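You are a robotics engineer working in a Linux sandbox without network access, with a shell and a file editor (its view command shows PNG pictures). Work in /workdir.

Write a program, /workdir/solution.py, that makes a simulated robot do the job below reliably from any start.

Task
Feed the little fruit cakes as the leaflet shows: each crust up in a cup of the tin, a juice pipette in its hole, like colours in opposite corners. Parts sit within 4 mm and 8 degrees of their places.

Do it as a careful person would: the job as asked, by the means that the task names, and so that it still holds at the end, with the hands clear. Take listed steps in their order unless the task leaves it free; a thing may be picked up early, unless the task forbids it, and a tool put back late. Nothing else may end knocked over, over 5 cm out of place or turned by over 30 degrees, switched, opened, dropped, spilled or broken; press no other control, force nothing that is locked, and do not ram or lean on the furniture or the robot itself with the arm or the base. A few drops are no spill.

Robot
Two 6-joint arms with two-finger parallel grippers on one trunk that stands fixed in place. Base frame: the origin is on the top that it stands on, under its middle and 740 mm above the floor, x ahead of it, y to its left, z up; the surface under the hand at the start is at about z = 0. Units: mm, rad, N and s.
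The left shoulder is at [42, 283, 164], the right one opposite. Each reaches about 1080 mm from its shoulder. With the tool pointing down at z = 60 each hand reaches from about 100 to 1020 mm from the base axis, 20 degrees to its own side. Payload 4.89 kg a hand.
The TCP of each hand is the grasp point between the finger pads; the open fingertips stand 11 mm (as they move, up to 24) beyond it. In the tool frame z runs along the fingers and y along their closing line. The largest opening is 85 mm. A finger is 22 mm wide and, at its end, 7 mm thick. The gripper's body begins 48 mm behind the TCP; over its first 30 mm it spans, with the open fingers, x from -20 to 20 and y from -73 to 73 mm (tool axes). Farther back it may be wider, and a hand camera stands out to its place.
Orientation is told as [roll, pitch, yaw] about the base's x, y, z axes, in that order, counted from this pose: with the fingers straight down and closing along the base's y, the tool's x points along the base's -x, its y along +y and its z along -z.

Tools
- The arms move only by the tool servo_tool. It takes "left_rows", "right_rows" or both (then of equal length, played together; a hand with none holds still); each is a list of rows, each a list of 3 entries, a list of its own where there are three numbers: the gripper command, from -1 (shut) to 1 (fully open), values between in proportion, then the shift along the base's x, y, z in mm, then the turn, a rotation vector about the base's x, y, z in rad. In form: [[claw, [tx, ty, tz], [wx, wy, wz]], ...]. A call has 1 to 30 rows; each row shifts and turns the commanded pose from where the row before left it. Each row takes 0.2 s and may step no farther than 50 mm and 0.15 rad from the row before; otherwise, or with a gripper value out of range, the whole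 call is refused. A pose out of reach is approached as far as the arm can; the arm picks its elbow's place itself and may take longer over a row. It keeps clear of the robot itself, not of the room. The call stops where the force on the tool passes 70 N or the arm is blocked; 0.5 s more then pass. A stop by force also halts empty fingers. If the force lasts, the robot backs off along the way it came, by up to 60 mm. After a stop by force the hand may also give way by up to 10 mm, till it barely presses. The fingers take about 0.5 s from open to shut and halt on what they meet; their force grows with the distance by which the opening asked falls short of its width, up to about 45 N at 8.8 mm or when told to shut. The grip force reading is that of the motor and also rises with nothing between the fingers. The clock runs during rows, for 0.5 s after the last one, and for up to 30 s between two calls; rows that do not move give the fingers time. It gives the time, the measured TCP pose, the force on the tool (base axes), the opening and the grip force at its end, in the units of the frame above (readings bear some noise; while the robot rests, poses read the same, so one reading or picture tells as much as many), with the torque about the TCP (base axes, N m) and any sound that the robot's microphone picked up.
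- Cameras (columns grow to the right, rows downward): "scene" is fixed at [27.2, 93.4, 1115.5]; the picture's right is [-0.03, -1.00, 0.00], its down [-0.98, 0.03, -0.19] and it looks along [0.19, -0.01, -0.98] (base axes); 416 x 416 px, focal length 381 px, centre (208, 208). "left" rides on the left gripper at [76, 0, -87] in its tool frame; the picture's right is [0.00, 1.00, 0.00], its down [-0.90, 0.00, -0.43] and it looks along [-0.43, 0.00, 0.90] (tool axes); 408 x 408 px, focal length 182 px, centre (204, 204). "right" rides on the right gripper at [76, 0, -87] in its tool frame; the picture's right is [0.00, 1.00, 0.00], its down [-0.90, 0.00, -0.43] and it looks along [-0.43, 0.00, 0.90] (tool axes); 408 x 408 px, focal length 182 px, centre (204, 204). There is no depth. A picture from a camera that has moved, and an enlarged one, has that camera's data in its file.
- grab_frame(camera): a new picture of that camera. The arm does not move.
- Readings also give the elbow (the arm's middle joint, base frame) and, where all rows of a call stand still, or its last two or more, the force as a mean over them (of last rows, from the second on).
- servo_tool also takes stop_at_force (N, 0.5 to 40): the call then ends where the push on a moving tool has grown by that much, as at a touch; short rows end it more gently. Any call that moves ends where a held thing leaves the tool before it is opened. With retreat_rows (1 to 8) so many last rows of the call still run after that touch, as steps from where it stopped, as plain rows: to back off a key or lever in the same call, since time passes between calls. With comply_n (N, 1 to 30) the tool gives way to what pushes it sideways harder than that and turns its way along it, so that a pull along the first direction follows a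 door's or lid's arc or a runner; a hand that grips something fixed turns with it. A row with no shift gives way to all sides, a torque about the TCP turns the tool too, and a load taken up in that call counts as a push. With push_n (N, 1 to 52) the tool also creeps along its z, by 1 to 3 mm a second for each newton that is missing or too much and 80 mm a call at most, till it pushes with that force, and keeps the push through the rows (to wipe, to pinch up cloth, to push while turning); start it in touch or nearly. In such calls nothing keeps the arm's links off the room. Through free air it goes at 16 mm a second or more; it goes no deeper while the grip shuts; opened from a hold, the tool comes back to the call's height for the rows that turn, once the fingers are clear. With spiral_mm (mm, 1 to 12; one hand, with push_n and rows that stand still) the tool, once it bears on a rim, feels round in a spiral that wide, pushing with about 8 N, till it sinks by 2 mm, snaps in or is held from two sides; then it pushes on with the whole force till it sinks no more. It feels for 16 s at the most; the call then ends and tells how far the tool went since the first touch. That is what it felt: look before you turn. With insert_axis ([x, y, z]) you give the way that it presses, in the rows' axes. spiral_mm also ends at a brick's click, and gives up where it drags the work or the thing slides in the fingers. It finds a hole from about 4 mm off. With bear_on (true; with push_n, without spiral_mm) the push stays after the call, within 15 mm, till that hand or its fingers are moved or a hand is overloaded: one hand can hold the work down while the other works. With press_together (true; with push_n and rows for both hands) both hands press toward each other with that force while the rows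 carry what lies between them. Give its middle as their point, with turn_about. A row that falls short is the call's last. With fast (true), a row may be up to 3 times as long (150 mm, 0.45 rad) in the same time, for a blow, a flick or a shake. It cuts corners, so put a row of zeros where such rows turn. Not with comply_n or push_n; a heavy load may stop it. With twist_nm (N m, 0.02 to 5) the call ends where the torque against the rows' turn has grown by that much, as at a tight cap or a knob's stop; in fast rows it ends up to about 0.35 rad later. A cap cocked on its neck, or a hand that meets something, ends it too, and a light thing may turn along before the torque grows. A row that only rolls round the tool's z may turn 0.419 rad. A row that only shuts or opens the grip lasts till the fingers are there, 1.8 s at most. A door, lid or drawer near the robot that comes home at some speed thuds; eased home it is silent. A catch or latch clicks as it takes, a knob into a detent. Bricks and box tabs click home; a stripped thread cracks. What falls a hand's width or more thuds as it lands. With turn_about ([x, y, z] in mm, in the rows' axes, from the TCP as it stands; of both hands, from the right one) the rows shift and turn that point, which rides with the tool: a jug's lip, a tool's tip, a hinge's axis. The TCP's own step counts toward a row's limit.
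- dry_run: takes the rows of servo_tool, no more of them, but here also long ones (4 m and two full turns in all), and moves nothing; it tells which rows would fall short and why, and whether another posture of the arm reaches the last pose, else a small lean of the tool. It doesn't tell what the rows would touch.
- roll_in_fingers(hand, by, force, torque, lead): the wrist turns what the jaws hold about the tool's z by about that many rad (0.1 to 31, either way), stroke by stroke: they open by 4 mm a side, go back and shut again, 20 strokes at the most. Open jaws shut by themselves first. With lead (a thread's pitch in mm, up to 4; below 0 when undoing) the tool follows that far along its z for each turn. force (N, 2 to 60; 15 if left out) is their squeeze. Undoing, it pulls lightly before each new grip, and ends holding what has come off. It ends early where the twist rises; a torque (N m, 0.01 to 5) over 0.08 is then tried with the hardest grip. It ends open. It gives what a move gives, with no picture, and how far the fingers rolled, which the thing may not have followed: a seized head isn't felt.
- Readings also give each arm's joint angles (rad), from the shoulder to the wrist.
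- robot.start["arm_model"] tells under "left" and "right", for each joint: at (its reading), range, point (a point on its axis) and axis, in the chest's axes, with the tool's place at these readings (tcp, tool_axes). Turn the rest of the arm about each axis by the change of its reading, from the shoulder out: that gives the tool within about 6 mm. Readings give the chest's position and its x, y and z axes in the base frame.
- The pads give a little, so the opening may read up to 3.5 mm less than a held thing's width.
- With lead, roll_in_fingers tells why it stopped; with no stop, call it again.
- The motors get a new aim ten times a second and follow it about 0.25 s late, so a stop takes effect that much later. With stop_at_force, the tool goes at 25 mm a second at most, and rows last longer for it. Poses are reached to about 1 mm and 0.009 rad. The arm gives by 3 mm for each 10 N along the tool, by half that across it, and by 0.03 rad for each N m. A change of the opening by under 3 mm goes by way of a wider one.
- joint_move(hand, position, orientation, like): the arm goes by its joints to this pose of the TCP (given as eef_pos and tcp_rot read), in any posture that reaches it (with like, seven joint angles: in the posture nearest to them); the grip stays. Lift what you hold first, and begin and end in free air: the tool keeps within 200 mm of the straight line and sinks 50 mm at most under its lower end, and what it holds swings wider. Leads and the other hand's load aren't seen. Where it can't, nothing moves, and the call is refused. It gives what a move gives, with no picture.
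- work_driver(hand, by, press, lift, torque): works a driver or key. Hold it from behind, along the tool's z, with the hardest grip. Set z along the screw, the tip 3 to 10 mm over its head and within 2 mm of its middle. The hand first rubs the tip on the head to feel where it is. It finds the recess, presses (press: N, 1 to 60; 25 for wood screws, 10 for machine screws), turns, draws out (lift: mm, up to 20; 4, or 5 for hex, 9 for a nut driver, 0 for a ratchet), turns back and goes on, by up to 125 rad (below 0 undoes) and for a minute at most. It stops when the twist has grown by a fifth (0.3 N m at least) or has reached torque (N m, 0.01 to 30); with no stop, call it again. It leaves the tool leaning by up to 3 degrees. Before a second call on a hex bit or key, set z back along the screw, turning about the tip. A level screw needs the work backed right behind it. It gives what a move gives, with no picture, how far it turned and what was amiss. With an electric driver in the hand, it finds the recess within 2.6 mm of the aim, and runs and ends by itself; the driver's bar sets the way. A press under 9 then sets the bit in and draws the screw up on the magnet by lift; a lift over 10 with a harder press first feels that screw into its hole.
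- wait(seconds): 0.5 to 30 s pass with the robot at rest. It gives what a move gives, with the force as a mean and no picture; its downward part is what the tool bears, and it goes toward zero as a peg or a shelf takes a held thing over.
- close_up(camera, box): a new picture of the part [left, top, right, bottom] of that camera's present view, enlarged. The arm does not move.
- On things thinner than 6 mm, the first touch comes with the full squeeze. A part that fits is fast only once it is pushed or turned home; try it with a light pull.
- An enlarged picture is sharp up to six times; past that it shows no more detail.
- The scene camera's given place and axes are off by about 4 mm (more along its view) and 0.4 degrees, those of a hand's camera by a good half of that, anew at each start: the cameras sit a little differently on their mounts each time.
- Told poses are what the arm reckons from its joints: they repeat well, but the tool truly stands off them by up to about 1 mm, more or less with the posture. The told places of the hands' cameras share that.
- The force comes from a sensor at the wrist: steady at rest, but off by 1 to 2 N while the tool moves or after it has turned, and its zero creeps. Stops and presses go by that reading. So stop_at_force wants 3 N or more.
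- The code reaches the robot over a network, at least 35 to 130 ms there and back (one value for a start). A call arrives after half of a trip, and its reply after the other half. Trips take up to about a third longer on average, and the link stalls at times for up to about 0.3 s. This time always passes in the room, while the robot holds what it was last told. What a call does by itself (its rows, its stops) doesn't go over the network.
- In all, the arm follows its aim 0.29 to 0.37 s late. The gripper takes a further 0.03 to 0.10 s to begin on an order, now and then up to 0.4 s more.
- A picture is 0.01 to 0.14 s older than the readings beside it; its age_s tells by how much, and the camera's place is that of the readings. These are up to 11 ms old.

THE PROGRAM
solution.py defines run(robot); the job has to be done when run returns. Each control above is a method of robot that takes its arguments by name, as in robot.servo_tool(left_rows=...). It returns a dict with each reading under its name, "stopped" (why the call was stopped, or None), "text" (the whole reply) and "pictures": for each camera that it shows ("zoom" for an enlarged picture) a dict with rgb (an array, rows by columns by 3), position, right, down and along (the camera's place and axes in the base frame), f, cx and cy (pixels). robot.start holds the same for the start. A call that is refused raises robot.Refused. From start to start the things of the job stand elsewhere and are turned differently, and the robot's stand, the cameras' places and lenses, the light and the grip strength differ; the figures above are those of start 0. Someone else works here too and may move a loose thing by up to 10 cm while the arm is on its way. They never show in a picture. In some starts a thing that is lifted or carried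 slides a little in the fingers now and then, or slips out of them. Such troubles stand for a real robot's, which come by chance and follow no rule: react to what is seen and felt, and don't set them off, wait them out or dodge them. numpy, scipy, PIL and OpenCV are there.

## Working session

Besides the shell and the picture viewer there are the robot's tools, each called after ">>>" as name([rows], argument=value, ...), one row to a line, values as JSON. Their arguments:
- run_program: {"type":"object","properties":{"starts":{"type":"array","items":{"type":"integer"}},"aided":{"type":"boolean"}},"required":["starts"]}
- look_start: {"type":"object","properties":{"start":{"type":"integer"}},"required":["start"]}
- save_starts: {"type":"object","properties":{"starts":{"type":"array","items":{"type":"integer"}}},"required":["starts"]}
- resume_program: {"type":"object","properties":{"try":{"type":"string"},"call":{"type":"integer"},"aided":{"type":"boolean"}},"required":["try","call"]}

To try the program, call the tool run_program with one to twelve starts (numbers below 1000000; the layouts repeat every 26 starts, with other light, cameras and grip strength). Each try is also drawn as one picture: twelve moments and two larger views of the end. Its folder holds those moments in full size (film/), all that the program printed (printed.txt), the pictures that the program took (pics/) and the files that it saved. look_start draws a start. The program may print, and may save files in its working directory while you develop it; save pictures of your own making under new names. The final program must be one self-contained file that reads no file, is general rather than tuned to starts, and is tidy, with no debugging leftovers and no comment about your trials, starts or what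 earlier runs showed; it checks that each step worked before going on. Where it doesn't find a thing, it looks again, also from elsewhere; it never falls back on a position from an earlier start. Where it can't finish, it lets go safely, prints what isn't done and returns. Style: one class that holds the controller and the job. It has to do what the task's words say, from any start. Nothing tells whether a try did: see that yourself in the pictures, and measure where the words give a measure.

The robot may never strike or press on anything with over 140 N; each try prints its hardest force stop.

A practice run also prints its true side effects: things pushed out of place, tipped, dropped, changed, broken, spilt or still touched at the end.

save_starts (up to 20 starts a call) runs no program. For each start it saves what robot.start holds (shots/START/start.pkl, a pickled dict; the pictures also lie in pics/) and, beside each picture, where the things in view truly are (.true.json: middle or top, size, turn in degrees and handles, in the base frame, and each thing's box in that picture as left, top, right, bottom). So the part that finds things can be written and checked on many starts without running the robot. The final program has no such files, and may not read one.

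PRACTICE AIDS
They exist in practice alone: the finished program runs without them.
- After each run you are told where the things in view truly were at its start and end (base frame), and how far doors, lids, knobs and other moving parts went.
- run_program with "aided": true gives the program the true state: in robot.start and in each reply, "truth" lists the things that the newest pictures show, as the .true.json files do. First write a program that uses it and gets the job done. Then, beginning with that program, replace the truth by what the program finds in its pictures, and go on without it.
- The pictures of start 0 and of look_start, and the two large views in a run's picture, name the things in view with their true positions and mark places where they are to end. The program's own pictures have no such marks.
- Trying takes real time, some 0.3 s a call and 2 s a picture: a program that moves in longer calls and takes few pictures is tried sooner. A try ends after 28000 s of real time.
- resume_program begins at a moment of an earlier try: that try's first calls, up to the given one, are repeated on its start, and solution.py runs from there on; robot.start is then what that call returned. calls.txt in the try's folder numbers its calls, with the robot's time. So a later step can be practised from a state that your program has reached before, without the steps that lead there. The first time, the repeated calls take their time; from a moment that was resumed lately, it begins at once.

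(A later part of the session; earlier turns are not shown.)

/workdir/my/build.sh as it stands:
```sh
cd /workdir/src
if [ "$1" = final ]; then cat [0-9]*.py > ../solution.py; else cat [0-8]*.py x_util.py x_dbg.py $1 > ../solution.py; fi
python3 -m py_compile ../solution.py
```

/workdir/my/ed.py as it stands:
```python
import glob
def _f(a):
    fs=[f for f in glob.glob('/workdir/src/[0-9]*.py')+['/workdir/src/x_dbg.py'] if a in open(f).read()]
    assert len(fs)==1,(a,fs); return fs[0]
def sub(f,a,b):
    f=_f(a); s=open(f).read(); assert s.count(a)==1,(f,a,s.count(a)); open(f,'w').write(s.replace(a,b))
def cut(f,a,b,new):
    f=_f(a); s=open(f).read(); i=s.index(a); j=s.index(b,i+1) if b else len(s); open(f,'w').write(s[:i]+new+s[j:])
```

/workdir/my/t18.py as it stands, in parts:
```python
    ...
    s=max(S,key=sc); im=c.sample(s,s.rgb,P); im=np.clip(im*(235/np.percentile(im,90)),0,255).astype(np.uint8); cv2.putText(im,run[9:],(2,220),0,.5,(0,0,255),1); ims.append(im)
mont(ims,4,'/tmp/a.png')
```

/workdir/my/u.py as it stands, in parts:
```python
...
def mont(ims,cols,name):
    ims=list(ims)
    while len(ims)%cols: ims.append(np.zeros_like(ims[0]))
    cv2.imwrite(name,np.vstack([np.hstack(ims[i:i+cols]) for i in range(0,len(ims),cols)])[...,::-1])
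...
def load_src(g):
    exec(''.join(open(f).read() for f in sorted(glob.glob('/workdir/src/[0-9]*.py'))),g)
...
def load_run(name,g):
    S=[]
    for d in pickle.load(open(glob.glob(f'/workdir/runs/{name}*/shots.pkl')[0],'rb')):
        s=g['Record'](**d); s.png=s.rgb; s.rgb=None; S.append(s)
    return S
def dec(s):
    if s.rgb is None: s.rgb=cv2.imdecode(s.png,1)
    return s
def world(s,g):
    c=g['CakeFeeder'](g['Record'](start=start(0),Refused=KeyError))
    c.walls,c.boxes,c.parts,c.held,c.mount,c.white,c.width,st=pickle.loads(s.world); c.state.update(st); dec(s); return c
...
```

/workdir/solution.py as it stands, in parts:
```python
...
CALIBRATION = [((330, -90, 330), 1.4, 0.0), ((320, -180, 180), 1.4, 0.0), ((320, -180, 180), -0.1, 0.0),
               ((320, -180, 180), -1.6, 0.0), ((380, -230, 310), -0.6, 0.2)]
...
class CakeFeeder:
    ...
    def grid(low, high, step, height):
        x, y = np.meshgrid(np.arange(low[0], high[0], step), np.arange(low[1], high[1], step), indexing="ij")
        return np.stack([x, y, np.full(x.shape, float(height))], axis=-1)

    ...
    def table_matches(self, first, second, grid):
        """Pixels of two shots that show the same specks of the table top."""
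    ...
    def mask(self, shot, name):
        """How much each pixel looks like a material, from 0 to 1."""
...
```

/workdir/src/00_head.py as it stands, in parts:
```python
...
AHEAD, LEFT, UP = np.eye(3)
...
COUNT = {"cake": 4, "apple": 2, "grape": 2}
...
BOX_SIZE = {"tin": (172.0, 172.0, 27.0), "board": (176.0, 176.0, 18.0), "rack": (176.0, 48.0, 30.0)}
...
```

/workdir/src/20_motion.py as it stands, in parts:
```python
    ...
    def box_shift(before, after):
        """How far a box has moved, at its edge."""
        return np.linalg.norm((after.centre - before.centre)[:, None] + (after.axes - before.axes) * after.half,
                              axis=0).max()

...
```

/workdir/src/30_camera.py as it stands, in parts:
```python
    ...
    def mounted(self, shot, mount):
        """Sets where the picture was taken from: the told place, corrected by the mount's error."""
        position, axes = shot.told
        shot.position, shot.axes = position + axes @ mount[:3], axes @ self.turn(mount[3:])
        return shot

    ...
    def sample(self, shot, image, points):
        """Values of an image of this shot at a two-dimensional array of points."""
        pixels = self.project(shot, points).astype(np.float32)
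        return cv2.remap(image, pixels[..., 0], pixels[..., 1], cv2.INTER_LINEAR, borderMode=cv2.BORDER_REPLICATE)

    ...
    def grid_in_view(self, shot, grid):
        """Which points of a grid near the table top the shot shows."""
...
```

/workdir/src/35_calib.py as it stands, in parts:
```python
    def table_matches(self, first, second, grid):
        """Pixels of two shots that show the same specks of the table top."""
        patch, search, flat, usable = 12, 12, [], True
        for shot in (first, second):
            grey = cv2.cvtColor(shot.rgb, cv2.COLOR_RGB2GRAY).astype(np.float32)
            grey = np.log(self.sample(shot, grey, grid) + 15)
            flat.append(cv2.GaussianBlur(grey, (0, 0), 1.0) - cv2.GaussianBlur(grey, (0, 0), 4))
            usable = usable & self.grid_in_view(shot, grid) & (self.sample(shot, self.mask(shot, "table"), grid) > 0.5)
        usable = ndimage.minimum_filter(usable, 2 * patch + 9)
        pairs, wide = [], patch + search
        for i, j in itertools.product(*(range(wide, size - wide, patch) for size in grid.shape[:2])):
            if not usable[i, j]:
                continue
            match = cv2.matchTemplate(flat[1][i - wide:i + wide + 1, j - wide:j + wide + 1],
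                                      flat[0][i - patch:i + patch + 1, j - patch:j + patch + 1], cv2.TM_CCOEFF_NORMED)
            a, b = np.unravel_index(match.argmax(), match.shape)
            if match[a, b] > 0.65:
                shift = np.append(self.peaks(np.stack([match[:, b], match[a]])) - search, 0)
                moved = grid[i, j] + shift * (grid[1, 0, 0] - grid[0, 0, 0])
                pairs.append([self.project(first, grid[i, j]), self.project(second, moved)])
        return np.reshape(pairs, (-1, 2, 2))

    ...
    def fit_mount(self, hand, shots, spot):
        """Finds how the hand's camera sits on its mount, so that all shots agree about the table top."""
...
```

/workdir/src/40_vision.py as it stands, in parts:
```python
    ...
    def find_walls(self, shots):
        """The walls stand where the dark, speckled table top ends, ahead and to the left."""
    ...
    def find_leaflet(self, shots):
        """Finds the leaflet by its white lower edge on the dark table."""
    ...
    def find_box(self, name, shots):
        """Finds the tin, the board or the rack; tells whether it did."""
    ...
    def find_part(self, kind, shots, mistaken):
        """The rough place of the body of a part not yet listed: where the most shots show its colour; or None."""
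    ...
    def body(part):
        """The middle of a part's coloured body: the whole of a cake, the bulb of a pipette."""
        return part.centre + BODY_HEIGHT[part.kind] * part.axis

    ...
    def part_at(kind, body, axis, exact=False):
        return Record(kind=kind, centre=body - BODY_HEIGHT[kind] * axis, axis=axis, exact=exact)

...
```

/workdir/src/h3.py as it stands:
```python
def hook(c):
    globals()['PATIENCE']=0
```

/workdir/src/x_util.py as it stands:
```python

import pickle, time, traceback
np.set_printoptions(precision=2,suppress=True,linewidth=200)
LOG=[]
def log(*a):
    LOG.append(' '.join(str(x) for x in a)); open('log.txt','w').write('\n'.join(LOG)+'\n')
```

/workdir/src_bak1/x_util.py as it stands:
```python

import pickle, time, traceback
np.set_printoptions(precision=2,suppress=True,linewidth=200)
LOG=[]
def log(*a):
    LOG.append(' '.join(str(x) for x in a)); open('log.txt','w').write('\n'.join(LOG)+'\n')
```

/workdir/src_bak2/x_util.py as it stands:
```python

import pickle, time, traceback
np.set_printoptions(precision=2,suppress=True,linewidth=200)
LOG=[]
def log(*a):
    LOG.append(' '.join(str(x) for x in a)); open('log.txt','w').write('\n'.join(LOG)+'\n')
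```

>>> run_program(starts=[7801,7803,7805,7807,7809,7811,7813,7815,7817,7819,7821,7823])

```text
start 7801: the program ran to its end; ended at 1001 s after 802 calls; force stops 0; side effects: none; picture: runs/030_start7801/film.png
truly, at the start (base frame, mm): four cup tin middle [306.0, -21.0, 14.0], turned -88.0 degrees; little fruit cake middle [290.0, 239.0, 43.0], turned -36.0 degrees; little fruit cake middle [106.0, -96.0, 25.0], turned 78.0 degrees; little fruit cake middle [123.0, 147.0, 25.0], turned 9.0 degrees; apple juice pipette middle [356.0, -170.0, 37.0], turned -86.0 degrees; little fruit cake middle [447.0, 298.0, 26.0], turned -83.0 degrees; grape juice pipette middle [311.0, -175.0, 37.0], turned -86.0 degrees; cake feeding leaflet middle [556.0, -69.0, 133.0], turned -86.0 degrees; pipette rack middle [290.0, -176.0, 15.0], turned -86.0 degrees
truly, at the end (base frame, mm): four cup tin middle [306.0, -21.0, 14.0], turned -88.0 degrees; little fruit cake middle [290.0, 239.0, 43.0], turned -36.0 degrees; apple juice pipette middle [224.0, -181.0, 37.0], turned -86.0 degrees; little fruit cake middle [106.0, -96.0, 25.0], turned 78.0 degrees; grape juice pipette middle [268.0, -178.0, 37.0], turned -86.0 degrees; little fruit cake middle [123.0, 147.0, 25.0], turned 9.0 degrees; apple juice pipette middle [356.0, -170.0, 37.0], turned -86.0 degrees; little fruit cake middle [447.0, 298.0, 26.0], turned -83.0 degrees; grape juice pipette middle [311.0, -175.0, 37.0], turned -86.0 degrees
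Looking again: the left camera could not be calibrated.
Looking again: the left camera could not be calibrated.
Looking again: the left camera could not be calibrated.
Looking again: the left camera could not be calibrated.
Looking again: the left camera could not be calibrated.
Looking again: the left camera could not be calibrated.
Looking again: the left camera could not be calibrated.
Looking again: the left camera could not be calibrated.
Looking again: the left camera could not be calibrated.
Looking again: the left camera could not be calibrated.
Looking again: the left camera could not be calibrated.
Looking again: the left camera could not be calibrated.
Looking again: the left camera could not be calibrated.
Looking again: the left camera could not be calibrated.
Looking again: the left camera could not be calibrated.
Looking again: the left camera could not be calibrated.
Looking again: the left camera could not be calibrated.
Looking again: the left camera could not be calibrated.
Looking again: the left camera could not be calibrated.
Looking again: the left camera could not be calibrated.
Looking again: the left camera could not be calibrated.
Not done: the cake in the far right cup, the cake in the far left cup, the cake in the near right cup, the cake in the near left cup, the apple pipette in the near left cup, the apple pipette in the far right cup, the grape pipette in the far left cup, the grape pipette in the near right cup.

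start 7803: the program ran to its end; ended at 455 s after 274 calls; force stops 0; side effects: none; picture: runs/030_start7803/film.png
truly, at the start (base frame, mm): four cup tin middle [287.0, 25.0, 14.0], turned -92.0 degrees; little fruit cake middle [182.0, 342.0, 33.0], turned 119.0 degrees; apple juice pipette middle [140.0, -172.0, 37.0], turned -69.0 degrees; little fruit cake middle [131.0, 205.0, 43.0], turned -6.0 degrees; grape juice pipette middle [182.0, -157.0, 37.0], turned -69.0 degrees; little fruit cake middle [-2.0, 255.0, 25.0], turned -72.0 degrees; apple juice pipette middle [264.0, -124.0, 37.0], turned -69.0 degrees; little fruit cake middle [267.0, 315.0, 25.0], turned 88.0 degrees; grape juice pipette middle [223.0, -141.0, 37.0], turned -69.0 degrees; cake feeding leaflet middle [530.0, 122.0, 133.0], turned -101.0 degrees; pipette rack middle [203.0, -148.0, 15.0], turned -69.0 degrees
truly, at the end (base frame, mm): four cup tin middle [286.0, 25.0, 14.0], turned -92.0 degrees; little fruit cake middle [243.0, -16.0, 27.0], turned -178.0 degrees; apple juice pipette middle [325.0, -19.0, 55.0], turned -70.0 degrees; little fruit cake middle [325.0, -19.0, 27.0], turned -126.0 degrees; grape juice pipette middle [242.0, -15.0, 55.0], turned -54.0 degrees; little fruit cake middle [245.0, 66.0, 27.0], turned -116.0 degrees; apple juice pipette middle [245.0, 67.0, 55.0], turned -55.0 degrees; little fruit cake middle [329.0, 65.0, 27.0], turned 43.0 degrees; grape juice pipette middle [329.0, 65.0, 55.0], turned -54.0 degrees
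Done: four cakes in the tin, each with its pipette.

start 7805: the program ran to its end; ended at 397 s after 253 calls; force stops 0; side effects: none; picture: runs/030_start7805/film.png
truly, at the start (base frame, mm): four cup tin middle [312.0, 8.0, 14.0], turned -88.0 degrees; little fruit cake middle [174.0, 281.0, 43.0], turned 100.0 degrees; apple juice pipette middle [151.0, -125.0, 37.0], turned -97.0 degrees; little fruit cake middle [272.0, 202.0, 43.0], turned 64.0 degrees; grape juice pipette middle [195.0, -131.0, 37.0], turned -97.0 degrees; little fruit cake middle [281.0, 333.0, 33.0], turned -52.0 degrees; apple juice pipette middle [283.0, -141.0, 37.0], turned -97.0 degrees; little fruit cake middle [158.0, 42.0, 25.0], turned 97.0 degrees; grape juice pipette middle [239.0, -137.0, 37.0], turned -97.0 degrees; cake feeding leaflet middle [564.0, 54.0, 133.0], turned -90.0 degrees
truly, at the end (base frame, mm): four cup tin middle [312.0, 8.0, 14.0], turned -88.0 degrees; little fruit cake middle [272.0, -35.0, 27.0], turned -50.0 degrees; apple juice pipette middle [357.0, -33.0, 55.0], turned -66.0 degrees; little fruit cake middle [353.0, 52.0, 27.0], turned 49.0 degrees; grape juice pipette middle [271.0, -35.0, 55.0], turned -91.0 degrees; little fruit cake middle [269.0, 48.0, 27.0], turned 127.0 degrees; apple juice pipette middle [269.0, 48.0, 55.0], turned -82.0 degrees; little fruit cake middle [356.0, -32.0, 27.0], turned 110.0 degrees; grape juice pipette middle [353.0, 53.0, 55.0], turned -67.0 degrees
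Done: four cakes in the tin, each with its pipette.

start 7807: the program ran to its end; ended at 462 s after 283 calls; force stops 0; side effects: none; picture: runs/030_start7807/film.png
truly, at the start (base frame, mm): four cup tin middle [336.0, 32.0, 14.0], turned -97.0 degrees; little fruit cake middle [194.0, 239.0, 25.0], turned 51.0 degrees; little fruit cake middle [177.0, 21.0, 25.0], turned 69.0 degrees; little fruit cake middle [407.0, 281.0, 43.0], turned -31.0 degrees; little fruit cake middle [217.0, 363.0, 25.0], turned -4.0 degrees; cake feeding leaflet middle [601.0, -23.0, 133.0], turned -83.0 degrees; cooling board middle [322.0, 247.0, 9.0], turned -96.0 degrees
truly, at the end (base frame, mm): four cup tin middle [336.0, 32.0, 14.0], turned -97.0 degrees; little fruit cake middle [290.0, -5.0, 27.0], turned 131.0 degrees; apple juice pipette middle [375.0, -16.0, 55.0], turned -74.0 degrees; little fruit cake middle [374.0, -16.0, 27.0], turned 84.0 degrees; grape juice pipette middle [291.0, -5.0, 55.0], turned -59.0 degrees; little fruit cake middle [384.0, 68.0, 27.0], turned -61.0 degrees; apple juice pipette middle [300.0, 78.0, 55.0], turned -59.0 degrees; little fruit cake middle [299.0, 78.0, 27.0], turned 146.0 degrees; grape juice pipette middle [384.0, 67.0, 55.0], turned -59.0 degrees
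Done: four cakes in the tin, each with its pipette.

start 7809: the program ran to its end; ended at 433 s after 270 calls; force stops 0; side effects: none; picture: runs/030_start7809/film.png
truly, at the start (base frame, mm): four cup tin middle [349.0, 73.0, 14.0], turned -101.0 degrees; little fruit cake middle [176.0, 86.0, 25.0], turned -15.0 degrees; little fruit cake middle [206.0, 435.0, 25.0], turned 132.0 degrees; little fruit cake middle [366.0, 250.0, 33.0], turned -104.0 degrees; apple juice pipette middle [349.0, -136.0, 37.0], turned -114.0 degrees; little fruit cake middle [215.0, 302.0, 43.0], turned 94.0 degrees; grape juice pipette middle [308.0, -119.0, 37.0], turned -114.0 degrees; cake feeding leaflet middle [587.0, 78.0, 133.0], turned -87.0 degrees; cooling board middle [261.0, 309.0, 9.0], turned -99.0 degrees
truly, at the end (base frame, mm): four cup tin middle [349.0, 73.0, 14.0], turned -101.0 degrees; little fruit cake middle [383.0, 23.0, 27.0], turned 0.0 degrees; apple juice pipette middle [317.0, 123.0, 55.0], turned -83.0 degrees; little fruit cake middle [317.0, 123.0, 27.0], turned -169.0 degrees; grape juice pipette middle [300.0, 39.0, 55.0], turned -99.0 degrees; little fruit cake middle [399.0, 106.0, 27.0], turned -131.0 degrees; apple juice pipette middle [383.0, 23.0, 55.0], turned -99.0 degrees; little fruit cake middle [301.0, 39.0, 27.0], turned -161.0 degrees; grape juice pipette middle [398.0, 106.0, 55.0], turned -83.0 degrees
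Done: four cakes in the tin, each with its pipette.

start 7811: the program ran to its end; ended at 642 s after 432 calls; force stops 0; side effects: none; picture: runs/030_start7811/film.png
truly, at the start (base frame, mm): four cup tin middle [279.0, 79.0, 14.0], turned 8.0 degrees; little fruit cake middle [107.0, 188.0, 25.0], turned -70.0 degrees; apple juice pipette middle [246.0, -113.0, 37.0], turned -89.0 degrees; little fruit cake middle [251.0, 258.0, 43.0], turned -19.0 degrees; grape juice pipette middle [290.0, -112.0, 37.0], turned -89.0 degrees; little fruit cake middle [187.0, 372.0, 25.0], turned 151.0 degrees; apple juice pipette middle [378.0, -109.0, 37.0], turned -89.0 degrees; little fruit cake middle [374.0, 479.0, 25.0], turned -97.0 degrees; grape juice pipette middle [334.0, -111.0, 37.0], turned -89.0 degrees; cake feeding leaflet middle [539.0, 109.0, 133.0], turned -96.0 degrees; pipette rack middle [313.0, -111.0, 15.0], turned -89.0 degrees; cooling board middle [297.0, 295.0, 9.0], turned -96.0 degrees
truly, at the end (base frame, mm): four cup tin middle [278.0, 80.0, 14.0], turned 8.0 degrees; little fruit cake middle [327.0, 45.0, 27.0], turned -115.0 degrees; apple juice pipette middle [232.0, 116.0, 55.0], turned -75.0 degrees; little fruit cake middle [243.0, 31.0, 27.0], turned -87.0 degrees; grape juice pipette middle [243.0, 30.0, 55.0], turned -89.0 degrees; little fruit cake middle [314.0, 128.0, 27.0], turned -75.0 degrees; apple juice pipette middle [326.0, 44.0, 55.0], turned -58.0 degrees; little fruit cake middle [232.0, 115.0, 27.0], turned 43.0 degrees; grape juice pipette middle [314.0, 128.0, 55.0], turned -74.0 degrees
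Looking again: the cake slipped out of the fingers.
Looking again: the cake has moved.
Done: four cakes in the tin, each with its pipette.

start 7813: the program ran to its end; ended at 498 s after 329 calls; force stops 0; side effects: none; picture: runs/030_start7813/film.png
truly, at the start (base frame, mm): four cup tin middle [153.0, 93.0, 14.0], turned -87.0 degrees; little fruit cake middle [346.0, 155.0, 25.0], turned 77.0 degrees; apple juice pipette middle [247.0, -101.0, 37.0], turned -78.0 degrees; little fruit cake middle [287.0, 261.0, 43.0], turned 82.0 degrees; grape juice pipette middle [290.0, -91.0, 37.0], turned -78.0 degrees; little fruit cake middle [290.0, 387.0, 43.0], turned 28.0 degrees; apple juice pipette middle [376.0, -71.0, 37.0], turned -78.0 degrees; little fruit cake middle [385.0, 24.0, 25.0], turned -47.0 degrees; grape juice pipette middle [333.0, -82.0, 37.0], turned -78.0 degrees; cake feeding leaflet middle [583.0, 57.0, 133.0], turned -102.0 degrees; pipette rack middle [313.0, -86.0, 15.0], turned -78.0 degrees; cooling board middle [240.0, 338.0, 9.0], turned -123.0 degrees
truly, at the end (base frame, mm): four cup tin middle [153.0, 93.0, 14.0], turned -87.0 degrees; little fruit cake middle [192.0, 136.0, 27.0], turned 62.0 degrees; apple juice pipette middle [110.0, 131.0, 55.0], turned -79.0 degrees; little fruit cake middle [109.0, 131.0, 27.0], turned 16.0 degrees; grape juice pipette middle [192.0, 136.0, 55.0], turned -44.0 degrees; little fruit cake middle [112.0, 49.0, 27.0], turned -75.0 degrees; apple juice pipette middle [198.0, 52.0, 55.0], turned -78.0 degrees; little fruit cake middle [197.0, 53.0, 27.0], turned -63.0 degrees; grape juice pipette middle [112.0, 50.0, 55.0], turned -92.0 degrees
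Looking again: the cake has moved.
Looking again: the grape pipette slipped out of the fingers.
Done: four cakes in the tin, each with its pipette.

start 7815: the program ran to its end; ended at 404 s after 252 calls; force stops 0; side effects: none; picture: runs/030_start7815/film.png
truly, at the start (base frame, mm): four cup tin middle [286.0, 27.0, 14.0], turned -87.0 degrees; little fruit cake middle [309.0, 364.0, 25.0], turned -80.0 degrees; little fruit cake middle [110.0, 94.0, 25.0], turned 107.0 degrees; grape juice pipette middle [199.0, -149.0, 37.0], turned -126.0 degrees; little fruit cake middle [117.0, 1.0, 25.0], turned -113.0 degrees; apple juice pipette middle [271.0, -200.0, 37.0], turned -126.0 degrees; little fruit cake middle [374.0, 374.0, 26.0], turned -68.0 degrees; grape juice pipette middle [234.0, -175.0, 37.0], turned -126.0 degrees; cake feeding leaflet middle [519.0, -13.0, 133.0], turned -89.0 degrees; pipette rack middle [218.0, -162.0, 15.0], turned -126.0 degrees; cooling board middle [253.0, 225.0, 9.0], turned -90.0 degrees
truly, at the end (base frame, mm): four cup tin middle [286.0, 27.0, 14.0], turned -87.0 degrees; little fruit cake middle [246.0, -17.0, 27.0], turned -155.0 degrees; apple juice pipette middle [243.0, 66.0, 55.0], turned -94.0 degrees; little fruit cake middle [326.0, 70.0, 27.0], turned 153.0 degrees; grape juice pipette middle [247.0, -17.0, 55.0], turned -151.0 degrees; little fruit cake middle [330.0, -12.0, 27.0], turned -98.0 degrees; apple juice pipette middle [331.0, -12.0, 55.0], turned -110.0 degrees; little fruit cake middle [243.0, 67.0, 27.0], turned 105.0 degrees; grape juice pipette middle [326.0, 70.0, 55.0], turned -156.0 degrees
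Done: four cakes in the tin, each with its pipette.

start 7817: the program ran to its end; ended at 399 s after 250 calls; force stops 0; side effects: none; picture: runs/030_start7817/film.png
truly, at the start (base frame, mm): four cup tin middle [326.0, 71.0, 14.0], turned 94.0 degrees; little fruit cake middle [251.0, 347.0, 43.0], turned 106.0 degrees; apple juice pipette middle [205.0, -127.0, 37.0], turned -75.0 degrees; little fruit cake middle [243.0, 214.0, 33.0], turned 89.0 degrees; grape juice pipette middle [248.0, -115.0, 37.0], turned -75.0 degrees; little fruit cake middle [389.0, 276.0, 43.0], turned 81.0 degrees; apple juice pipette middle [332.0, -90.0, 37.0], turned -75.0 degrees; little fruit cake middle [366.0, 436.0, 25.0], turned 20.0 degrees; grape juice pipette middle [290.0, -103.0, 37.0], turned -75.0 degrees; cake feeding leaflet middle [594.0, 131.0, 133.0], turned -88.0 degrees; cooling board middle [337.0, 304.0, 9.0], turned -73.0 degrees; pipette rack middle [269.0, -109.0, 15.0], turned -75.0 degrees
truly, at the end (base frame, mm): four cup tin middle [326.0, 71.0, 14.0], turned 94.0 degrees; little fruit cake middle [287.0, 26.0, 27.0], turned 16.0 degrees; apple juice pipette middle [370.0, 31.0, 55.0], turned -44.0 degrees; little fruit cake middle [370.0, 30.0, 27.0], turned 160.0 degrees; grape juice pipette middle [287.0, 26.0, 55.0], turned -60.0 degrees; little fruit cake middle [365.0, 115.0, 27.0], turned 51.0 degrees; apple juice pipette middle [280.0, 110.0, 55.0], turned -60.0 degrees; little fruit cake middle [281.0, 111.0, 27.0], turned -56.0 degrees; grape juice pipette middle [364.0, 116.0, 55.0], turned -42.0 degrees
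Done: four cakes in the tin, each with its pipette.

start 7819: the program ran to its end; ended at 478 s after 313 calls; force stops 0; side effects: none; picture: runs/030_start7819/film.png
truly, at the start (base frame, mm): four cup tin middle [265.0, 25.0, 14.0], turned -90.0 degrees; little fruit cake middle [145.0, 212.0, 25.0], turned -57.0 degrees; apple juice pipette middle [157.0, -184.0, 37.0], turned -62.0 degrees; little fruit cake middle [107.0, 61.0, 25.0], turned -24.0 degrees; grape juice pipette middle [196.0, -163.0, 37.0], turned -62.0 degrees; little fruit cake middle [347.0, 361.0, 25.0], turned -170.0 degrees; little fruit cake middle [268.0, 164.0, 43.0], turned -128.0 degrees; grape juice pipette middle [235.0, -142.0, 37.0], turned -62.0 degrees; cake feeding leaflet middle [500.0, 172.0, 133.0], turned -89.0 degrees
truly, at the end (base frame, mm): four cup tin middle [265.0, 25.0, 14.0], turned -90.0 degrees; little fruit cake middle [222.0, 67.0, 27.0], turned 7.0 degrees; apple juice pipette middle [305.0, -17.0, 55.0], turned -47.0 degrees; little fruit cake middle [306.0, 66.0, 27.0], turned 2.0 degrees; grape juice pipette middle [222.0, -18.0, 55.0], turned -47.0 degrees; little fruit cake middle [306.0, -17.0, 27.0], turned 131.0 degrees; apple juice pipette middle [222.0, 67.0, 55.0], turned -47.0 degrees; little fruit cake middle [222.0, -18.0, 27.0], turned -144.0 degrees; grape juice pipette middle [307.0, 66.0, 55.0], turned -49.0 degrees
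Done: four cakes in the tin, each with its pipette.

start 7821: the program ran to its end; ended at 457 s after 288 calls; force stops 0; side effects: none; picture: runs/030_start7821/film.png
truly, at the start (base frame, mm): four cup tin middle [300.0, 119.0, 14.0], turned -91.0 degrees; little fruit cake middle [251.0, 396.0, 43.0], turned 35.0 degrees; apple juice pipette middle [250.0, -19.0, 37.0], turned -116.0 degrees; little fruit cake middle [334.0, 349.0, 43.0], turned -110.0 degrees; grape juice pipette middle [290.0, -39.0, 37.0], turned -116.0 degrees; little fruit cake middle [115.0, 101.0, 25.0], turned 151.0 degrees; apple juice pipette middle [369.0, -77.0, 37.0], turned -116.0 degrees; little fruit cake middle [133.0, 262.0, 25.0], turned -58.0 degrees; grape juice pipette middle [329.0, -58.0, 37.0], turned -116.0 degrees; cake feeding leaflet middle [526.0, 133.0, 133.0], turned -86.0 degrees; cooling board middle [279.0, 323.0, 9.0], turned -94.0 degrees; pipette rack middle [310.0, -48.0, 15.0], turned -116.0 degrees
truly, at the end (base frame, mm): four cup tin middle [300.0, 119.0, 14.0], turned -91.0 degrees; little fruit cake middle [259.0, 162.0, 27.0], turned -115.0 degrees; apple juice pipette middle [258.0, 162.0, 55.0], turned -86.0 degrees; little fruit cake middle [342.0, 160.0, 27.0], turned -139.0 degrees; grape juice pipette middle [342.0, 160.0, 55.0], turned -87.0 degrees; little fruit cake middle [341.0, 76.0, 27.0], turned 150.0 degrees; apple juice pipette middle [342.0, 75.0, 55.0], turned -102.0 degrees; little fruit cake middle [258.0, 78.0, 27.0], turned -133.0 degrees; grape juice pipette middle [258.0, 77.0, 55.0], turned -117.0 degrees
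Looking again: the cake has moved.
Done: four cakes in the tin, each with its pipette.

start 7823: the program ran to its end; ended at 432 s after 278 calls; force stops 0; side effects: none; picture: runs/030_start7823/film.png
truly, at the start (base frame, mm): four cup tin middle [310.0, 62.0, 14.0], turned -92.0 degrees; apple juice pipette middle [275.0, -98.0, 37.0], turned -104.0 degrees; little fruit cake middle [378.0, 230.0, 43.0], turned 23.0 degrees; grape juice pipette middle [318.0, -109.0, 37.0], turned -104.0 degrees; little fruit cake middle [271.0, 456.0, 26.0], turned 22.0 degrees; apple juice pipette middle [404.0, -129.0, 37.0], turned -104.0 degrees; little fruit cake middle [373.0, 395.0, 25.0], turned 101.0 degrees; grape juice pipette middle [361.0, -119.0, 37.0], turned -104.0 degrees; cake feeding leaflet middle [576.0, 20.0, 133.0], turned -94.0 degrees; pipette rack middle [340.0, -114.0, 15.0], turned -104.0 degrees; cooling board middle [332.0, 279.0, 9.0], turned -98.0 degrees
truly, at the end (base frame, mm): four cup tin middle [310.0, 62.0, 14.0], turned -92.0 degrees; little fruit cake middle [354.0, 102.0, 27.0], turned 87.0 degrees; apple juice pipette middle [270.0, 104.0, 55.0], turned -89.0 degrees; little fruit cake middle [350.0, 17.0, 27.0], turned -8.0 degrees; grape juice pipette middle [354.0, 102.0, 55.0], turned -74.0 degrees; little fruit cake middle [270.0, 105.0, 27.0], turned 98.0 degrees; apple juice pipette middle [351.0, 18.0, 55.0], turned -89.0 degrees; little fruit cake middle [267.0, 20.0, 27.0], turned 40.0 degrees; grape juice pipette middle [267.0, 20.0, 55.0], turned -104.0 degrees
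Done: four cakes in the tin, each with its pipette.
```

```bash
cd /workdir && bash my/build.sh h3.py
```

```text
(no output)
```

>>> run_program(starts=[7801], aided=true)

```text
start 7801: the program ran to its end; ended at 57 s after 42 calls; force stops 0; side effects: none; picture: runs/031_start7801/film.png
truly, at the start (base frame, mm): four cup tin middle [306.0, -21.0, 14.0], turned -88.0 degrees; little fruit cake middle [290.0, 239.0, 43.0], turned -36.0 degrees; little fruit cake middle [106.0, -96.0, 25.0], turned 78.0 degrees; little fruit cake middle [123.0, 147.0, 25.0], turned 9.0 degrees; apple juice pipette middle [356.0, -170.0, 37.0], turned -86.0 degrees; little fruit cake middle [447.0, 298.0, 26.0], turned -83.0 degrees; grape juice pipette middle [311.0, -175.0, 37.0], turned -86.0 degrees; cake feeding leaflet middle [556.0, -69.0, 133.0], turned -86.0 degrees; pipette rack middle [290.0, -176.0, 15.0], turned -86.0 degrees
truly, at the end (base frame, mm): four cup tin middle [306.0, -21.0, 14.0], turned -88.0 degrees; little fruit cake middle [290.0, 239.0, 43.0], turned -36.0 degrees; apple juice pipette middle [224.0, -181.0, 37.0], turned -86.0 degrees; little fruit cake middle [106.0, -96.0, 25.0], turned 78.0 degrees; grape juice pipette middle [268.0, -178.0, 37.0], turned -86.0 degrees; little fruit cake middle [123.0, 147.0, 25.0], turned 9.0 degrees; apple juice pipette middle [356.0, -170.0, 37.0], turned -86.0 degrees; little fruit cake middle [447.0, 298.0, 26.0], turned -83.0 degrees; grape juice pipette middle [311.0, -175.0, 37.0], turned -86.0 degrees
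Looking again: the left camera could not be calibrated.
Not done: the cake in the far right cup, the cake in the far left cup, the cake
```

```bash
cd /workdir && cp my/final_v1.py solution.py; cat runs/031_start7801/log.txt | cut -c1-200 | head; cd my; cat > t19.py <<'EOF'
from u import *
import sys
load_src(globals()); G=globals()
S=load_run(sys.argv[1],G); cal=[dec(s) for s in S[21:26]]; c=world(S[25],G); print(c.white,[s.f for s in cal])
mont([cv2.resize(s.rgb,(256,256),interpolation=cv2.INTER_AREA) for s in cal]+[cv2.resize(np.repeat((255*c.mask(s,'table')).astype(np.uint8)[...,None],3,2),(256,256),interpolation=cv2.INTER_AREA) for s in cal],5,'/tmp/a.png')
spot=np.array(CALIBRATION[1][0],float); grid=c.grid(spot[:2]-270,spot[:2]+270,1.5,0)
print([len(c.table_matches(a,b,grid)) for a,b in itertools.combinations(cal,2)])
EOF
python3 t19.py 031_start7801
```

```text
#2 t4 survey []
#41 t51   fit_mount [left [] [ 320. -180.  180.]] -> False [-0.53  1.7  -2.85  2.16  0.69  0.56]
#41 !! Looking again: the left camera could not be calibrated.
#42 !! Not done: the cake in the far right cup, the cake in the far left cup, the cake in the near right cup, the cake in the near left cup, the apple pipette in the near left cup, the apple pipette i
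cpu 3.8288151889999997
{'left': array([126., 130., 139.], dtype=float32)} [181.6, 181.6, 181.6, 181.6, 181.6]
[0, 1, 1, 0, 0, 0, 0, 1, 3, 0]
```

View /tmp/a.png

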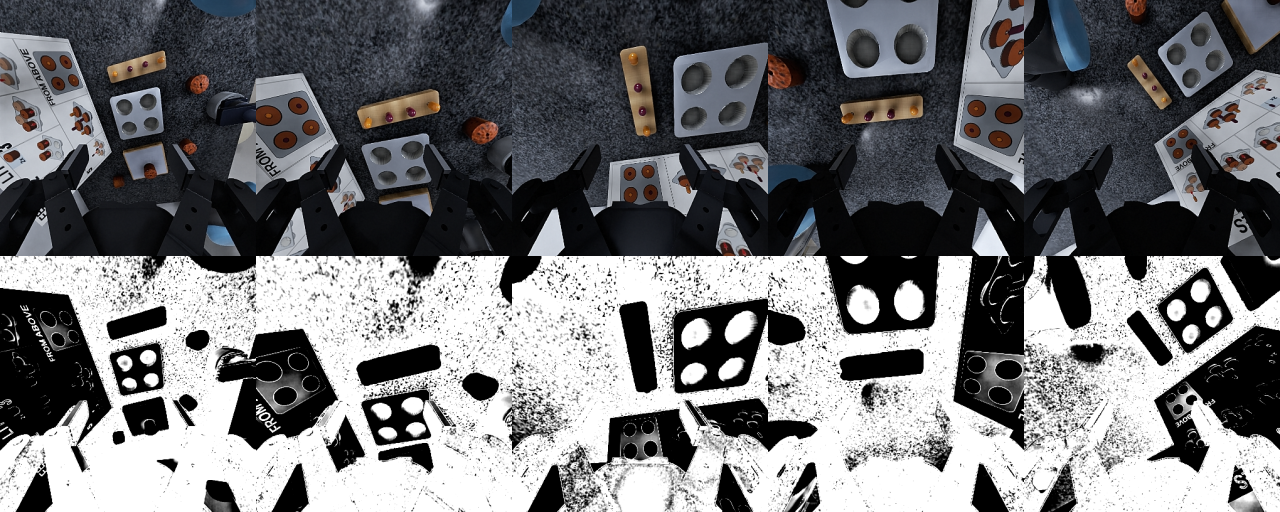

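```bash
cd /workdir/my && cat > mkS.py <<'EOF'
# keeps the first survey (sweep + calibration shots) and the world after it for every logged run
from u import *
import os
load_src(globals()); G=globals()
D=pickle.load(open('S.pkl','rb')) if os.path.exists('S.pkl') else {}
for p in sorted(glob.glob('/workdir/runs/0*/shots.pkl')):
    run=p.split('/')[-2]
    if int(run[:3])<18 or run in D or any(k.split('_')[1]==run.split('_')[1] for k in D): continue
    S=[Record(**d) for d in pickle.load(open(p,'rb'))]
    for s in S: s.png=s.rgb; s.rgb=None
    i=0
    while i+1<len(S) and S[i].f<250 and 300<S[i+1].f<400: i+=3
    j=i
    while j<len(S) and S[j].f<250: j+=1
    D[run]=(S[:i],S[i:j],S[min(j+17,len(S)-1)].world)
pickle.dump(D,open('S.pkl','wb')); print(len(D))
EOF
python3 mkS.py; cat > t20.py <<'EOF'
import os; os.environ['OMP_NUM_THREADS']='1'; os.environ['OPENBLAS_NUM_THREADS']='1'
from u import *
import sys
from multiprocessing import Pool
load_src(globals()); G=globals(); D=pickle.load(open('S.pkl','rb'))
def job(run):
    sw,cal,w=D[run]; cal=[dec(s) for s in cal]; c=world(cal[-1],G); spot=np.array(CALIBRATION[1][0],float); grid=c.grid(spot[:2]-270,spot[:2]+270,1.5,0)
    ok=c.fit_mount('left',cal,spot); n=sum(len(c.table_matches(a,b,grid)) for a,b in itertools.combinations(cal,2))
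    return run,(ok,n,c.mount['left']*[1,1,1,1e3,1e3,1e3],c.white['left'])
R=dict(Pool(2).map(job,list(D))); pickle.dump(R,open(sys.argv[1],'wb'))
O=pickle.load(open(sys.argv[2],'rb')) if sys.argv[2:] else R
for k in sorted(R,key=lambda k:O.get(k,R[k])[1])[:7]: print(k,O.get(k,R[k])[1],*R[k])
d=np.array([R[k][2]-O[k][2] for k in R if k in O and O[k][0]]); print('median n',np.median([r[1] for r in R.values()]),'min',min(r[1] for r in R.values()),'diff rms',d.std(0),'max',np.abs(d).max(0))
EOF
python3 t20.py m0.pkl
cat > e21.py <<'EOF'
from ed import *
sub('', """            usable = usable & self.grid_in_view(shot, grid) & (self.sample(shot, self.mask(shot, "table"), grid) > 0.5)
""", """            table = cv2.blur(self.sample(shot, self.mask(shot, "table"), grid), (7, 7))
            usable = usable & self.grid_in_view(shot, grid) & (table > 0.35)
""")
EOF
python3 e21.py; python3 t20.py m1.pkl m0.pkl
```

```text
47
031_start7801 2 False 2 [-0.53  1.7  -2.85  2.16  0.69  0.56] [126. 130. 139.]
021_start30 340 True 340 [-2.16  2.78 -4.7   0.52 -0.12  7.25] [154. 135. 124.]
019_start43 400 True 400 [ 0.23  0.5   2.46 -3.4   1.42 -3.09] [153. 156. 164.]
023_start59 501 True 501 [ 2.5  -0.34  0.55 -3.61  2.39 -1.7 ] [182. 154. 146.]
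023_start53 530 True 530 [ 1.01  1.75  0.23 -3.54  1.58 -0.86] [136. 135. 135.]
023_start67 545 True 545 [ 1.92  0.87  3.37  3.99  0.92 -3.22] [166. 160. 162.]
023_start54 587 True 587 [-1.59 -0.83  2.38  0.07  2.74 -7.27] [156. 148. 151.]
median n 1477.0 min 2 diff rms [0. 0. 0. 0. 0. 0.] max [0. 0. 0. 0. 0. 0.]
031_start7801 2 True 891 [-0.63  2.08 -1.41  4.41  1.15 -1.76] [126. 130. 139.]
021_start30 340 True 2170 [-2.2   2.7  -4.55  0.42  0.28  6.56] [154. 135. 124.]
019_start43 400 True 1820 [-0.06  0.43  2.22 -3.85  2.39 -3.85] [153. 156. 164.]
023_start59 501 True 1593 [ 2.62 -0.19  0.64 -3.16  1.99 -1.32] [182. 154. 146.]
023_start53 530 True 1007 [ 1.07  1.89  0.34 -3.17  1.62 -1.31] [136. 135. 135.]
023_start67 545 True 953 [ 1.82  0.86  3.26  3.79  1.31 -3.54] [166. 160. 162.]
023_start54 587 True 1829 [-1.49 -0.8   2.43  0.25  2.39 -6.97] [156. 148. 151.]
median n 2119.0 min 891 diff rms [0.07 0.05 0.07 0.16 0.28 0.28] max [0.29 0.15 0.24 0.45 0.97 0.88]
```

>>> save_starts(starts=[30000,30001,30002,30003,30004,30005,30006,30007,30008,30009,30010,30011,30012,30013,30014,30015,30016,30017,30018,30019])

```text
shots/30000: start.pkl, pics/000_scene.true.json, pics/000_right.true.json, pics/000_left.true.json
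shots/30001: start.pkl, pics/000_scene.true.json, pics/000_right.true.json, pics/000_left.true.json
shots/30002: start.pkl, pics/000_scene.true.json, pics/000_right.true.json, pics/000_left.true.json
shots/30003: start.pkl, pics/000_scene.true.json, pics/000_right.true.json, pics/000_left.true.json
shots/30004: start.pkl, pics/000_scene.true.json, pics/000_right.true.json, pics/000_left.true.json
shots/30005: start.pkl, pics/000_scene.true.json, pics/000_right.true.json, pics/000_left.true.json
shots/30006: start.pkl, pics/000_scene.true.json, pics/000_right.true.json, pics/000_left.true.json
shots/30007: start.pkl, pics/000_scene.true.json, pics/000_right.true.json, pics/000_left.true.json
shots/30008: start.pkl, pics/000_scene.true.json, pics/000_right.true.json, pics/000_left.true.json
shots/30009: start.pkl, pics/000_scene.true.json, pics/000_right.true.json, pics/000_left.true.json
shots/30010: start.pkl, pics/000_scene.true.json, pics/000_right.true.json, pics/000_left.true.json
shots/30011: start.pkl, pics/000_scene.true.json, pics/000_right.true.json, pics/000_left.true.json
shots/30012: start.pkl, pics/000_scene.true.json, pics/000_right.true.json, pics/000_left.true.json
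shots/30013: start.pkl, pics/000_scene.true.json, pics/000_right.true.json, pics/000_left.true.json
shots/30014: start.pkl, pics/000_scene.true.json, pics/000_right.true.json, pics/000_left.true.json
shots/30015: start.pkl, pics/000_scene.true.json, pics/000_right.true.json, pics/000_left.true.json
shots/30016: start.pkl, pics/000_scene.true.json, pics/000_right.true.json, pics/000_left.true.json
shots/30017: start.pkl, pics/000_scene.true.json, pics/000_right.true.json, pics/000_left.true.json
shots/30018: start.pkl, pics/000_scene.true.json, pics/000_right.true.json, pics/000_left.true.json
shots/30019: start.pkl, pics/000_scene.true.json, pics/000_right.true.json, pics/000_left.true.json
```

```bash
cd /workdir/my && cat > pert.py <<'EOF'
import numpy as np,cv2
rs=np.random.default_rng(0)
def mk(gain=1,gamma=1,cast=(1,1,1),noise=0,blur=0,lift=0,sat=1):
    def f(im):
        a=im/255.
        if blur: a=cv2.GaussianBlur(a,(0,0),blur)
        g=a.mean(2,keepdims=True); a=np.clip(g+sat*(a-g),0,1)
        a=(a*gain*np.array(cast))**gamma*255+lift
        if noise: a=a+rs.normal(0,noise,a.shape)
        return np.clip(a+.5,0,255).astype(np.uint8)
    return f
P={'none':mk(),'dark':mk(.8,1.12),'bright':mk(1.25,.9),'blue':mk(cast=(.92,1,1.08)),'red':mk(cast=(1.08,1,.92)),'green':mk(cast=(.97,1.05,.97)),'noise':mk(noise=4),'blur':mk(blur=.7),'crush':mk(1.05,lift=-8),'pale':mk(sat=.85,lift=5),'rich':mk(sat=1.2)}
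EOF
cat > t21.py <<'EOF'
import os; os.environ['OMP_NUM_THREADS']='1'; os.environ['OPENBLAS_NUM_THREADS']='1'
from u import *
from pert import P
import sys,copy
from multiprocessing import Pool
cv2.setNumThreads(1)
load_src(globals()); G=globals(); D=pickle.load(open('S.pkl','rb'))
def job(a):
    run,pn=a; sw,cal,w=copy.deepcopy(D[run]); W=pickle.loads(w); c=world(sw[0],G); c.white={}
    for s in sw+cal: s.rgb=P[pn](dec(s).rgb); s.masks={}
    wide=sw[::3]; det=[s for i,s in enumerate(sw) if i%3]; bad=[]; sc=[]
    bm=c.best_match; c.best_match=lambda *a:(lambda r:(sc.append(r[2]),r)[1])(bm(*a))
    fb=c.fit_box; q=[]; c.fit_box=lambda *a:(lambda r:(q.append(r),r)[1])(fb(*a))
    try:
        c.find_walls(wide); c.find_leaflet(wide)
        if not c.fit_mount('left',cal,np.array(CALIBRATION[1][0],float)): bad.append('mount')
        for s in sw: c.mounted(s,c.mount['left'])
        if abs(c.walls.back-W[0].back)>13 or abs(c.walls.left-W[0].left)>13: bad.append('walls%+d%+d'%(c.walls.back-W[0].back,c.walls.left-W[0].left))
        for n in BOX_SIZE:
            if not c.find_box(n,wide): bad.append('no '+n)
        for n in c.boxes:
            if n in W[1] and c.box_shift(W[1][n],c.boxes[n])>(10 if n=='leaflet' else 1.5): bad.append('%s %.1f'%(n,c.box_shift(W[1][n],c.boxes[n])))
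        for k in COUNT:
            mis=[]; true=[p for p in W[2] if p.kind==k]
            while true and len(mis)<3:
                sp=c.find_part(k,det,mis)
                if sp is None: break
                t=min(true,key=lambda p:np.linalg.norm(c.body(p)-sp))
                if np.linalg.norm((c.body(t)-sp)[:2])<30: c.parts.append(t); true=[p for p in true if p is not t]
                else: mis.append(c.part_at(k,sp,UP))
            if true or mis: bad.append('%s miss%d false%d'%(k,len(true),len(mis)))
    except Exception as e: bad.append(repr(e))
    return run,pn,bad,sc,q
runs=list(D)[::int(sys.argv[1])]
for pn in sys.argv[2:]:
    R=Pool(2).map(job,[(r,pn) for r in runs])
    print('==',pn,len(R),'min scores',np.min([r[3] for r in R if len(r[3])==4],0),'min fit',np.min([r[4] for r in R if len(r[4])==3],0),flush=True)
    for r in R:
        if r[2]: print('  ',r[0],r[2],flush=True)
EOF
(python3 t21.py 1 none dark bright blue red green noise blur crush pale rich > t21.out 2>&1 &); sleep 560; cat t21.out | cut -c1-150
```

```text
== none 47 min scores [0.86 0.69 0.73 0.97] min fit [0.63 0.49 0.42]
   019_start42 ['cake miss0 false1']
== dark 47 min scores [0.83 0.72 0.73 0.98] min fit [0.69 0.46 0.42]
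   019_start42 ['cake miss0 false1']
   025_start76 ['rack 1.6']
```

>>> save_starts(starts=[30020,30021,30022,30023,30024,30025,30026,30027,30028,30029,30030,30031,30032,30033,30034,30035,30036,30037,30038,30039])

```text
shots/30020: start.pkl, pics/000_scene.true.json, pics/000_right.true.json, pics/000_left.true.json
shots/30021: start.pkl, pics/000_scene.true.json, pics/000_right.true.json, pics/000_left.true.json
shots/30022: start.pkl, pics/000_scene.true.json, pics/000_right.true.json, pics/000_left.true.json
shots/30023: start.pkl, pics/000_scene.true.json, pics/000_right.true.json, pics/000_left.true.json
shots/30024: start.pkl, pics/000_scene.true.json, pics/000_right.true.json, pics/000_left.true.json
shots/30025: start.pkl, pics/000_scene.true.json, pics/000_right.true.json, pics/000_left.true.json
shots/30026: start.pkl, pics/000_scene.true.json, pics/000_right.true.json, pics/000_left.true.json
shots/30027: start.pkl, pics/000_scene.true.json, pics/000_right.true.json, pics/000_left.true.json
shots/30028: start.pkl, pics/000_scene.true.json, pics/000_right.true.json, pics/000_left.true.json
shots/30029: start.pkl, pics/000_scene.true.json, pics/000_right.true.json, pics/000_left.true.json
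shots/30030: start.pkl, pics/000_scene.true.json, pics/000_right.true.json, pics/000_left.true.json
shots/30031: start.pkl, pics/000_scene.true.json, pics/000_right.true.json, pics/000_left.true.json
shots/30032: start.pkl, pics/000_scene.true.json, pics/000_right.true.json, pics/000_left.true.json
shots/30033: start.pkl, pics/000_scene.true.json, pics/000_right.true.json, pics/000_left.true.json
shots/30034: start.pkl, pics/000_scene.true.json, pics/000_right.true.json, pics/000_left.true.json
shots/30035: start.pkl, pics/000_scene.true.json, pics/000_right.true.json, pics/000_left.true.json
shots/30036: start.pkl, pics/000_scene.true.json, pics/000_right.true.json, pics/000_left.true.json
shots/30037: start.pkl, pics/000_scene.true.json, pics/000_right.true.json, pics/000_left.true.json
shots/30038: start.pkl, pics/000_scene.true.json, pics/000_right.true.json, pics/000_left.true.json
shots/30039: start.pkl, pics/000_scene.true.json, pics/000_right.true.json, pics/000_left.true.json
```

>>> save_starts(starts=[30040,30041,30042,30043,30044,30045,30046,30047,30048,30049,30050,30051,30052,30053,30054,30055,30056,30057,30058,30059])

```text
shots/30040: start.pkl, pics/000_scene.true.json, pics/000_right.true.json, pics/000_left.true.json
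shots/30041: start.pkl, pics/000_scene.true.json, pics/000_right.true.json, pics/000_left.true.json
shots/30042: start.pkl, pics/000_scene.true.json, pics/000_right.true.json, pics/000_left.true.json
shots/30043: start.pkl, pics/000_scene.true.json, pics/000_right.true.json, pics/000_left.true.json
shots/30044: start.pkl, pics/000_scene.true.json, pics/000_right.true.json, pics/000_left.true.json
shots/30045: start.pkl, pics/000_scene.true.json, pics/000_right.true.json, pics/000_left.true.json
shots/30046: start.pkl, pics/000_scene.true.json, pics/000_right.true.json, pics/000_left.true.json
shots/30047: start.pkl, pics/000_scene.true.json, pics/000_right.true.json, pics/000_left.true.json
shots/30048: start.pkl, pics/000_scene.true.json, pics/000_right.true.json, pics/000_left.true.json
shots/30049: start.pkl, pics/000_scene.true.json, pics/000_right.true.json, pics/000_left.true.json
shots/30050: start.pkl, pics/000_scene.true.json, pics/000_right.true.json, pics/000_left.true.json
shots/30051: start.pkl, pics/000_scene.true.json, pics/000_right.true.json, pics/000_left.true.json
shots/30052: start.pkl, pics/000_scene.true.json, pics/000_right.true.json, pics/000_left.true.json
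shots/30053: start.pkl, pics/000_scene.true.json, pics/000_right.true.json, pics/000_left.true.json
shots/30054: start.pkl, pics/000_scene.true.json, pics/000_right.true.json, pics/000_left.true.json
shots/30055: start.pkl, pics/000_scene.true.json, pics/000_right.true.json, pics/000_left.true.json
shots/30056: start.pkl, pics/000_scene.true.json, pics/000_right.true.json, pics/000_left.true.json
shots/30057: start.pkl, pics/000_scene.true.json, pics/000_right.true.json, pics/000_left.true.json
shots/30058: start.pkl, pics/000_scene.true.json, pics/000_right.true.json, pics/000_left.true.json
shots/30059: start.pkl, pics/000_scene.true.json, pics/000_right.true.json, pics/000_left.true.json
```

>>> save_starts(starts=[30060,30061,30062,30063,30064,30065,30066,30067,30068,30069,30070,30071,30072,30073,30074,30075,30076,30077,30078,30079])

```text
shots/30060: start.pkl, pics/000_scene.true.json, pics/000_right.true.json, pics/000_left.true.json
shots/30061: start.pkl, pics/000_scene.true.json, pics/000_right.true.json, pics/000_left.true.json
shots/30062: start.pkl, pics/000_scene.true.json, pics/000_right.true.json, pics/000_left.true.json
shots/30063: start.pkl, pics/000_scene.true.json, pics/000_right.true.json, pics/000_left.true.json
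shots/30064: start.pkl, pics/000_scene.true.json, pics/000_right.true.json, pics/000_left.true.json
shots/30065: start.pkl, pics/000_scene.true.json, pics/000_right.true.json, pics/000_left.true.json
shots/30066: start.pkl, pics/000_scene.true.json, pics/000_right.true.json, pics/000_left.true.json
shots/30067: start.pkl, pics/000_scene.true.json, pics/000_right.true.json, pics/000_left.true.json
shots/30068: start.pkl, pics/000_scene.true.json, pics/000_right.true.json, pics/000_left.true.json
shots/30069: start.pkl, pics/000_scene.true.json, pics/000_right.true.json, pics/000_left.true.json
shots/30070: start.pkl, pics/000_scene.true.json, pics/000_right.true.json, pics/000_left.true.json
shots/30071: start.pkl, pics/000_scene.true.json, pics/000_right.true.json, pics/000_left.true.json
shots/30072: start.pkl, pics/000_scene.true.json, pics/000_right.true.json, pics/000_left.true.json
shots/30073: start.pkl, pics/000_scene.true.json, pics/000_right.true.json, pics/000_left.true.json
shots/30074: start.pkl, pics/000_scene.true.json, pics/000_right.true.json, pics/000_left.true.json
shots/30075: start.pkl, pics/000_scene.true.json, pics/000_right.true.json, pics/000_left.true.json
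shots/30076: start.pkl, pics/000_scene.true.json, pics/000_right.true.json, pics/000_left.true.json
shots/30077: start.pkl, pics/000_scene.true.json, pics/000_right.true.json, pics/000_left.true.json
shots/30078: start.pkl, pics/000_scene.true.json, pics/000_right.true.json, pics/000_left.true.json
shots/30079: start.pkl, pics/000_scene.true.json, pics/000_right.true.json, pics/000_left.true.json
```

>>> save_starts(starts=[30080,30081,30082,30083,30084,30085,30086,30087,30088,30089,30090,30091,30092,30093,30094,30095,30096,30097,30098,30099])

```text
shots/30080: start.pkl, pics/000_scene.true.json, pics/000_right.true.json, pics/000_left.true.json
shots/30081: start.pkl, pics/000_scene.true.json, pics/000_right.true.json, pics/000_left.true.json
shots/30082: start.pkl, pics/000_scene.true.json, pics/000_right.true.json, pics/000_left.true.json
shots/30083: start.pkl, pics/000_scene.true.json, pics/000_right.true.json, pics/000_left.true.json
shots/30084: start.pkl, pics/000_scene.true.json, pics/000_right.true.json, pics/000_left.true.json
shots/30085: start.pkl, pics/000_scene.true.json, pics/000_right.true.json, pics/000_left.true.json
shots/30086: start.pkl, pics/000_scene.true.json, pics/000_right.true.json, pics/000_left.true.json
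shots/30087: start.pkl, pics/000_scene.true.json, pics/000_right.true.json, pics/000_left.true.json
shots/30088: start.pkl, pics/000_scene.true.json, pics/000_right.true.json, pics/000_left.true.json
shots/30089: start.pkl, pics/000_scene.true.json, pics/000_right.true.json, pics/000_left.true.json
shots/30090: start.pkl, pics/000_scene.true.json, pics/000_right.true.json, pics/000_left.true.json
shots/30091: start.pkl, pics/000_scene.true.json, pics/000_right.true.json, pics/000_left.true.json
shots/30092: start.pkl, pics/000_scene.true.json, pics/000_right.true.json, pics/000_left.true.json
shots/30093: start.pkl, pics/000_scene.true.json, pics/000_right.true.json, pics/000_left.true.json
shots/30094: start.pkl, pics/000_scene.true.json, pics/000_right.true.json, pics/000_left.true.json
shots/30095: start.pkl, pics/000_scene.true.json, pics/000_right.true.json, pics/000_left.true.json
shots/30096: start.pkl, pics/000_scene.true.json, pics/000_right.true.json, pics/000_left.true.json
shots/30097: start.pkl, pics/000_scene.true.json, pics/000_right.true.json, pics/000_left.true.json
shots/30098: start.pkl, pics/000_scene.true.json, pics/000_right.true.json, pics/000_left.true.json
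shots/30099: start.pkl, pics/000_scene.true.json, pics/000_right.true.json, pics/000_left.true.json
```

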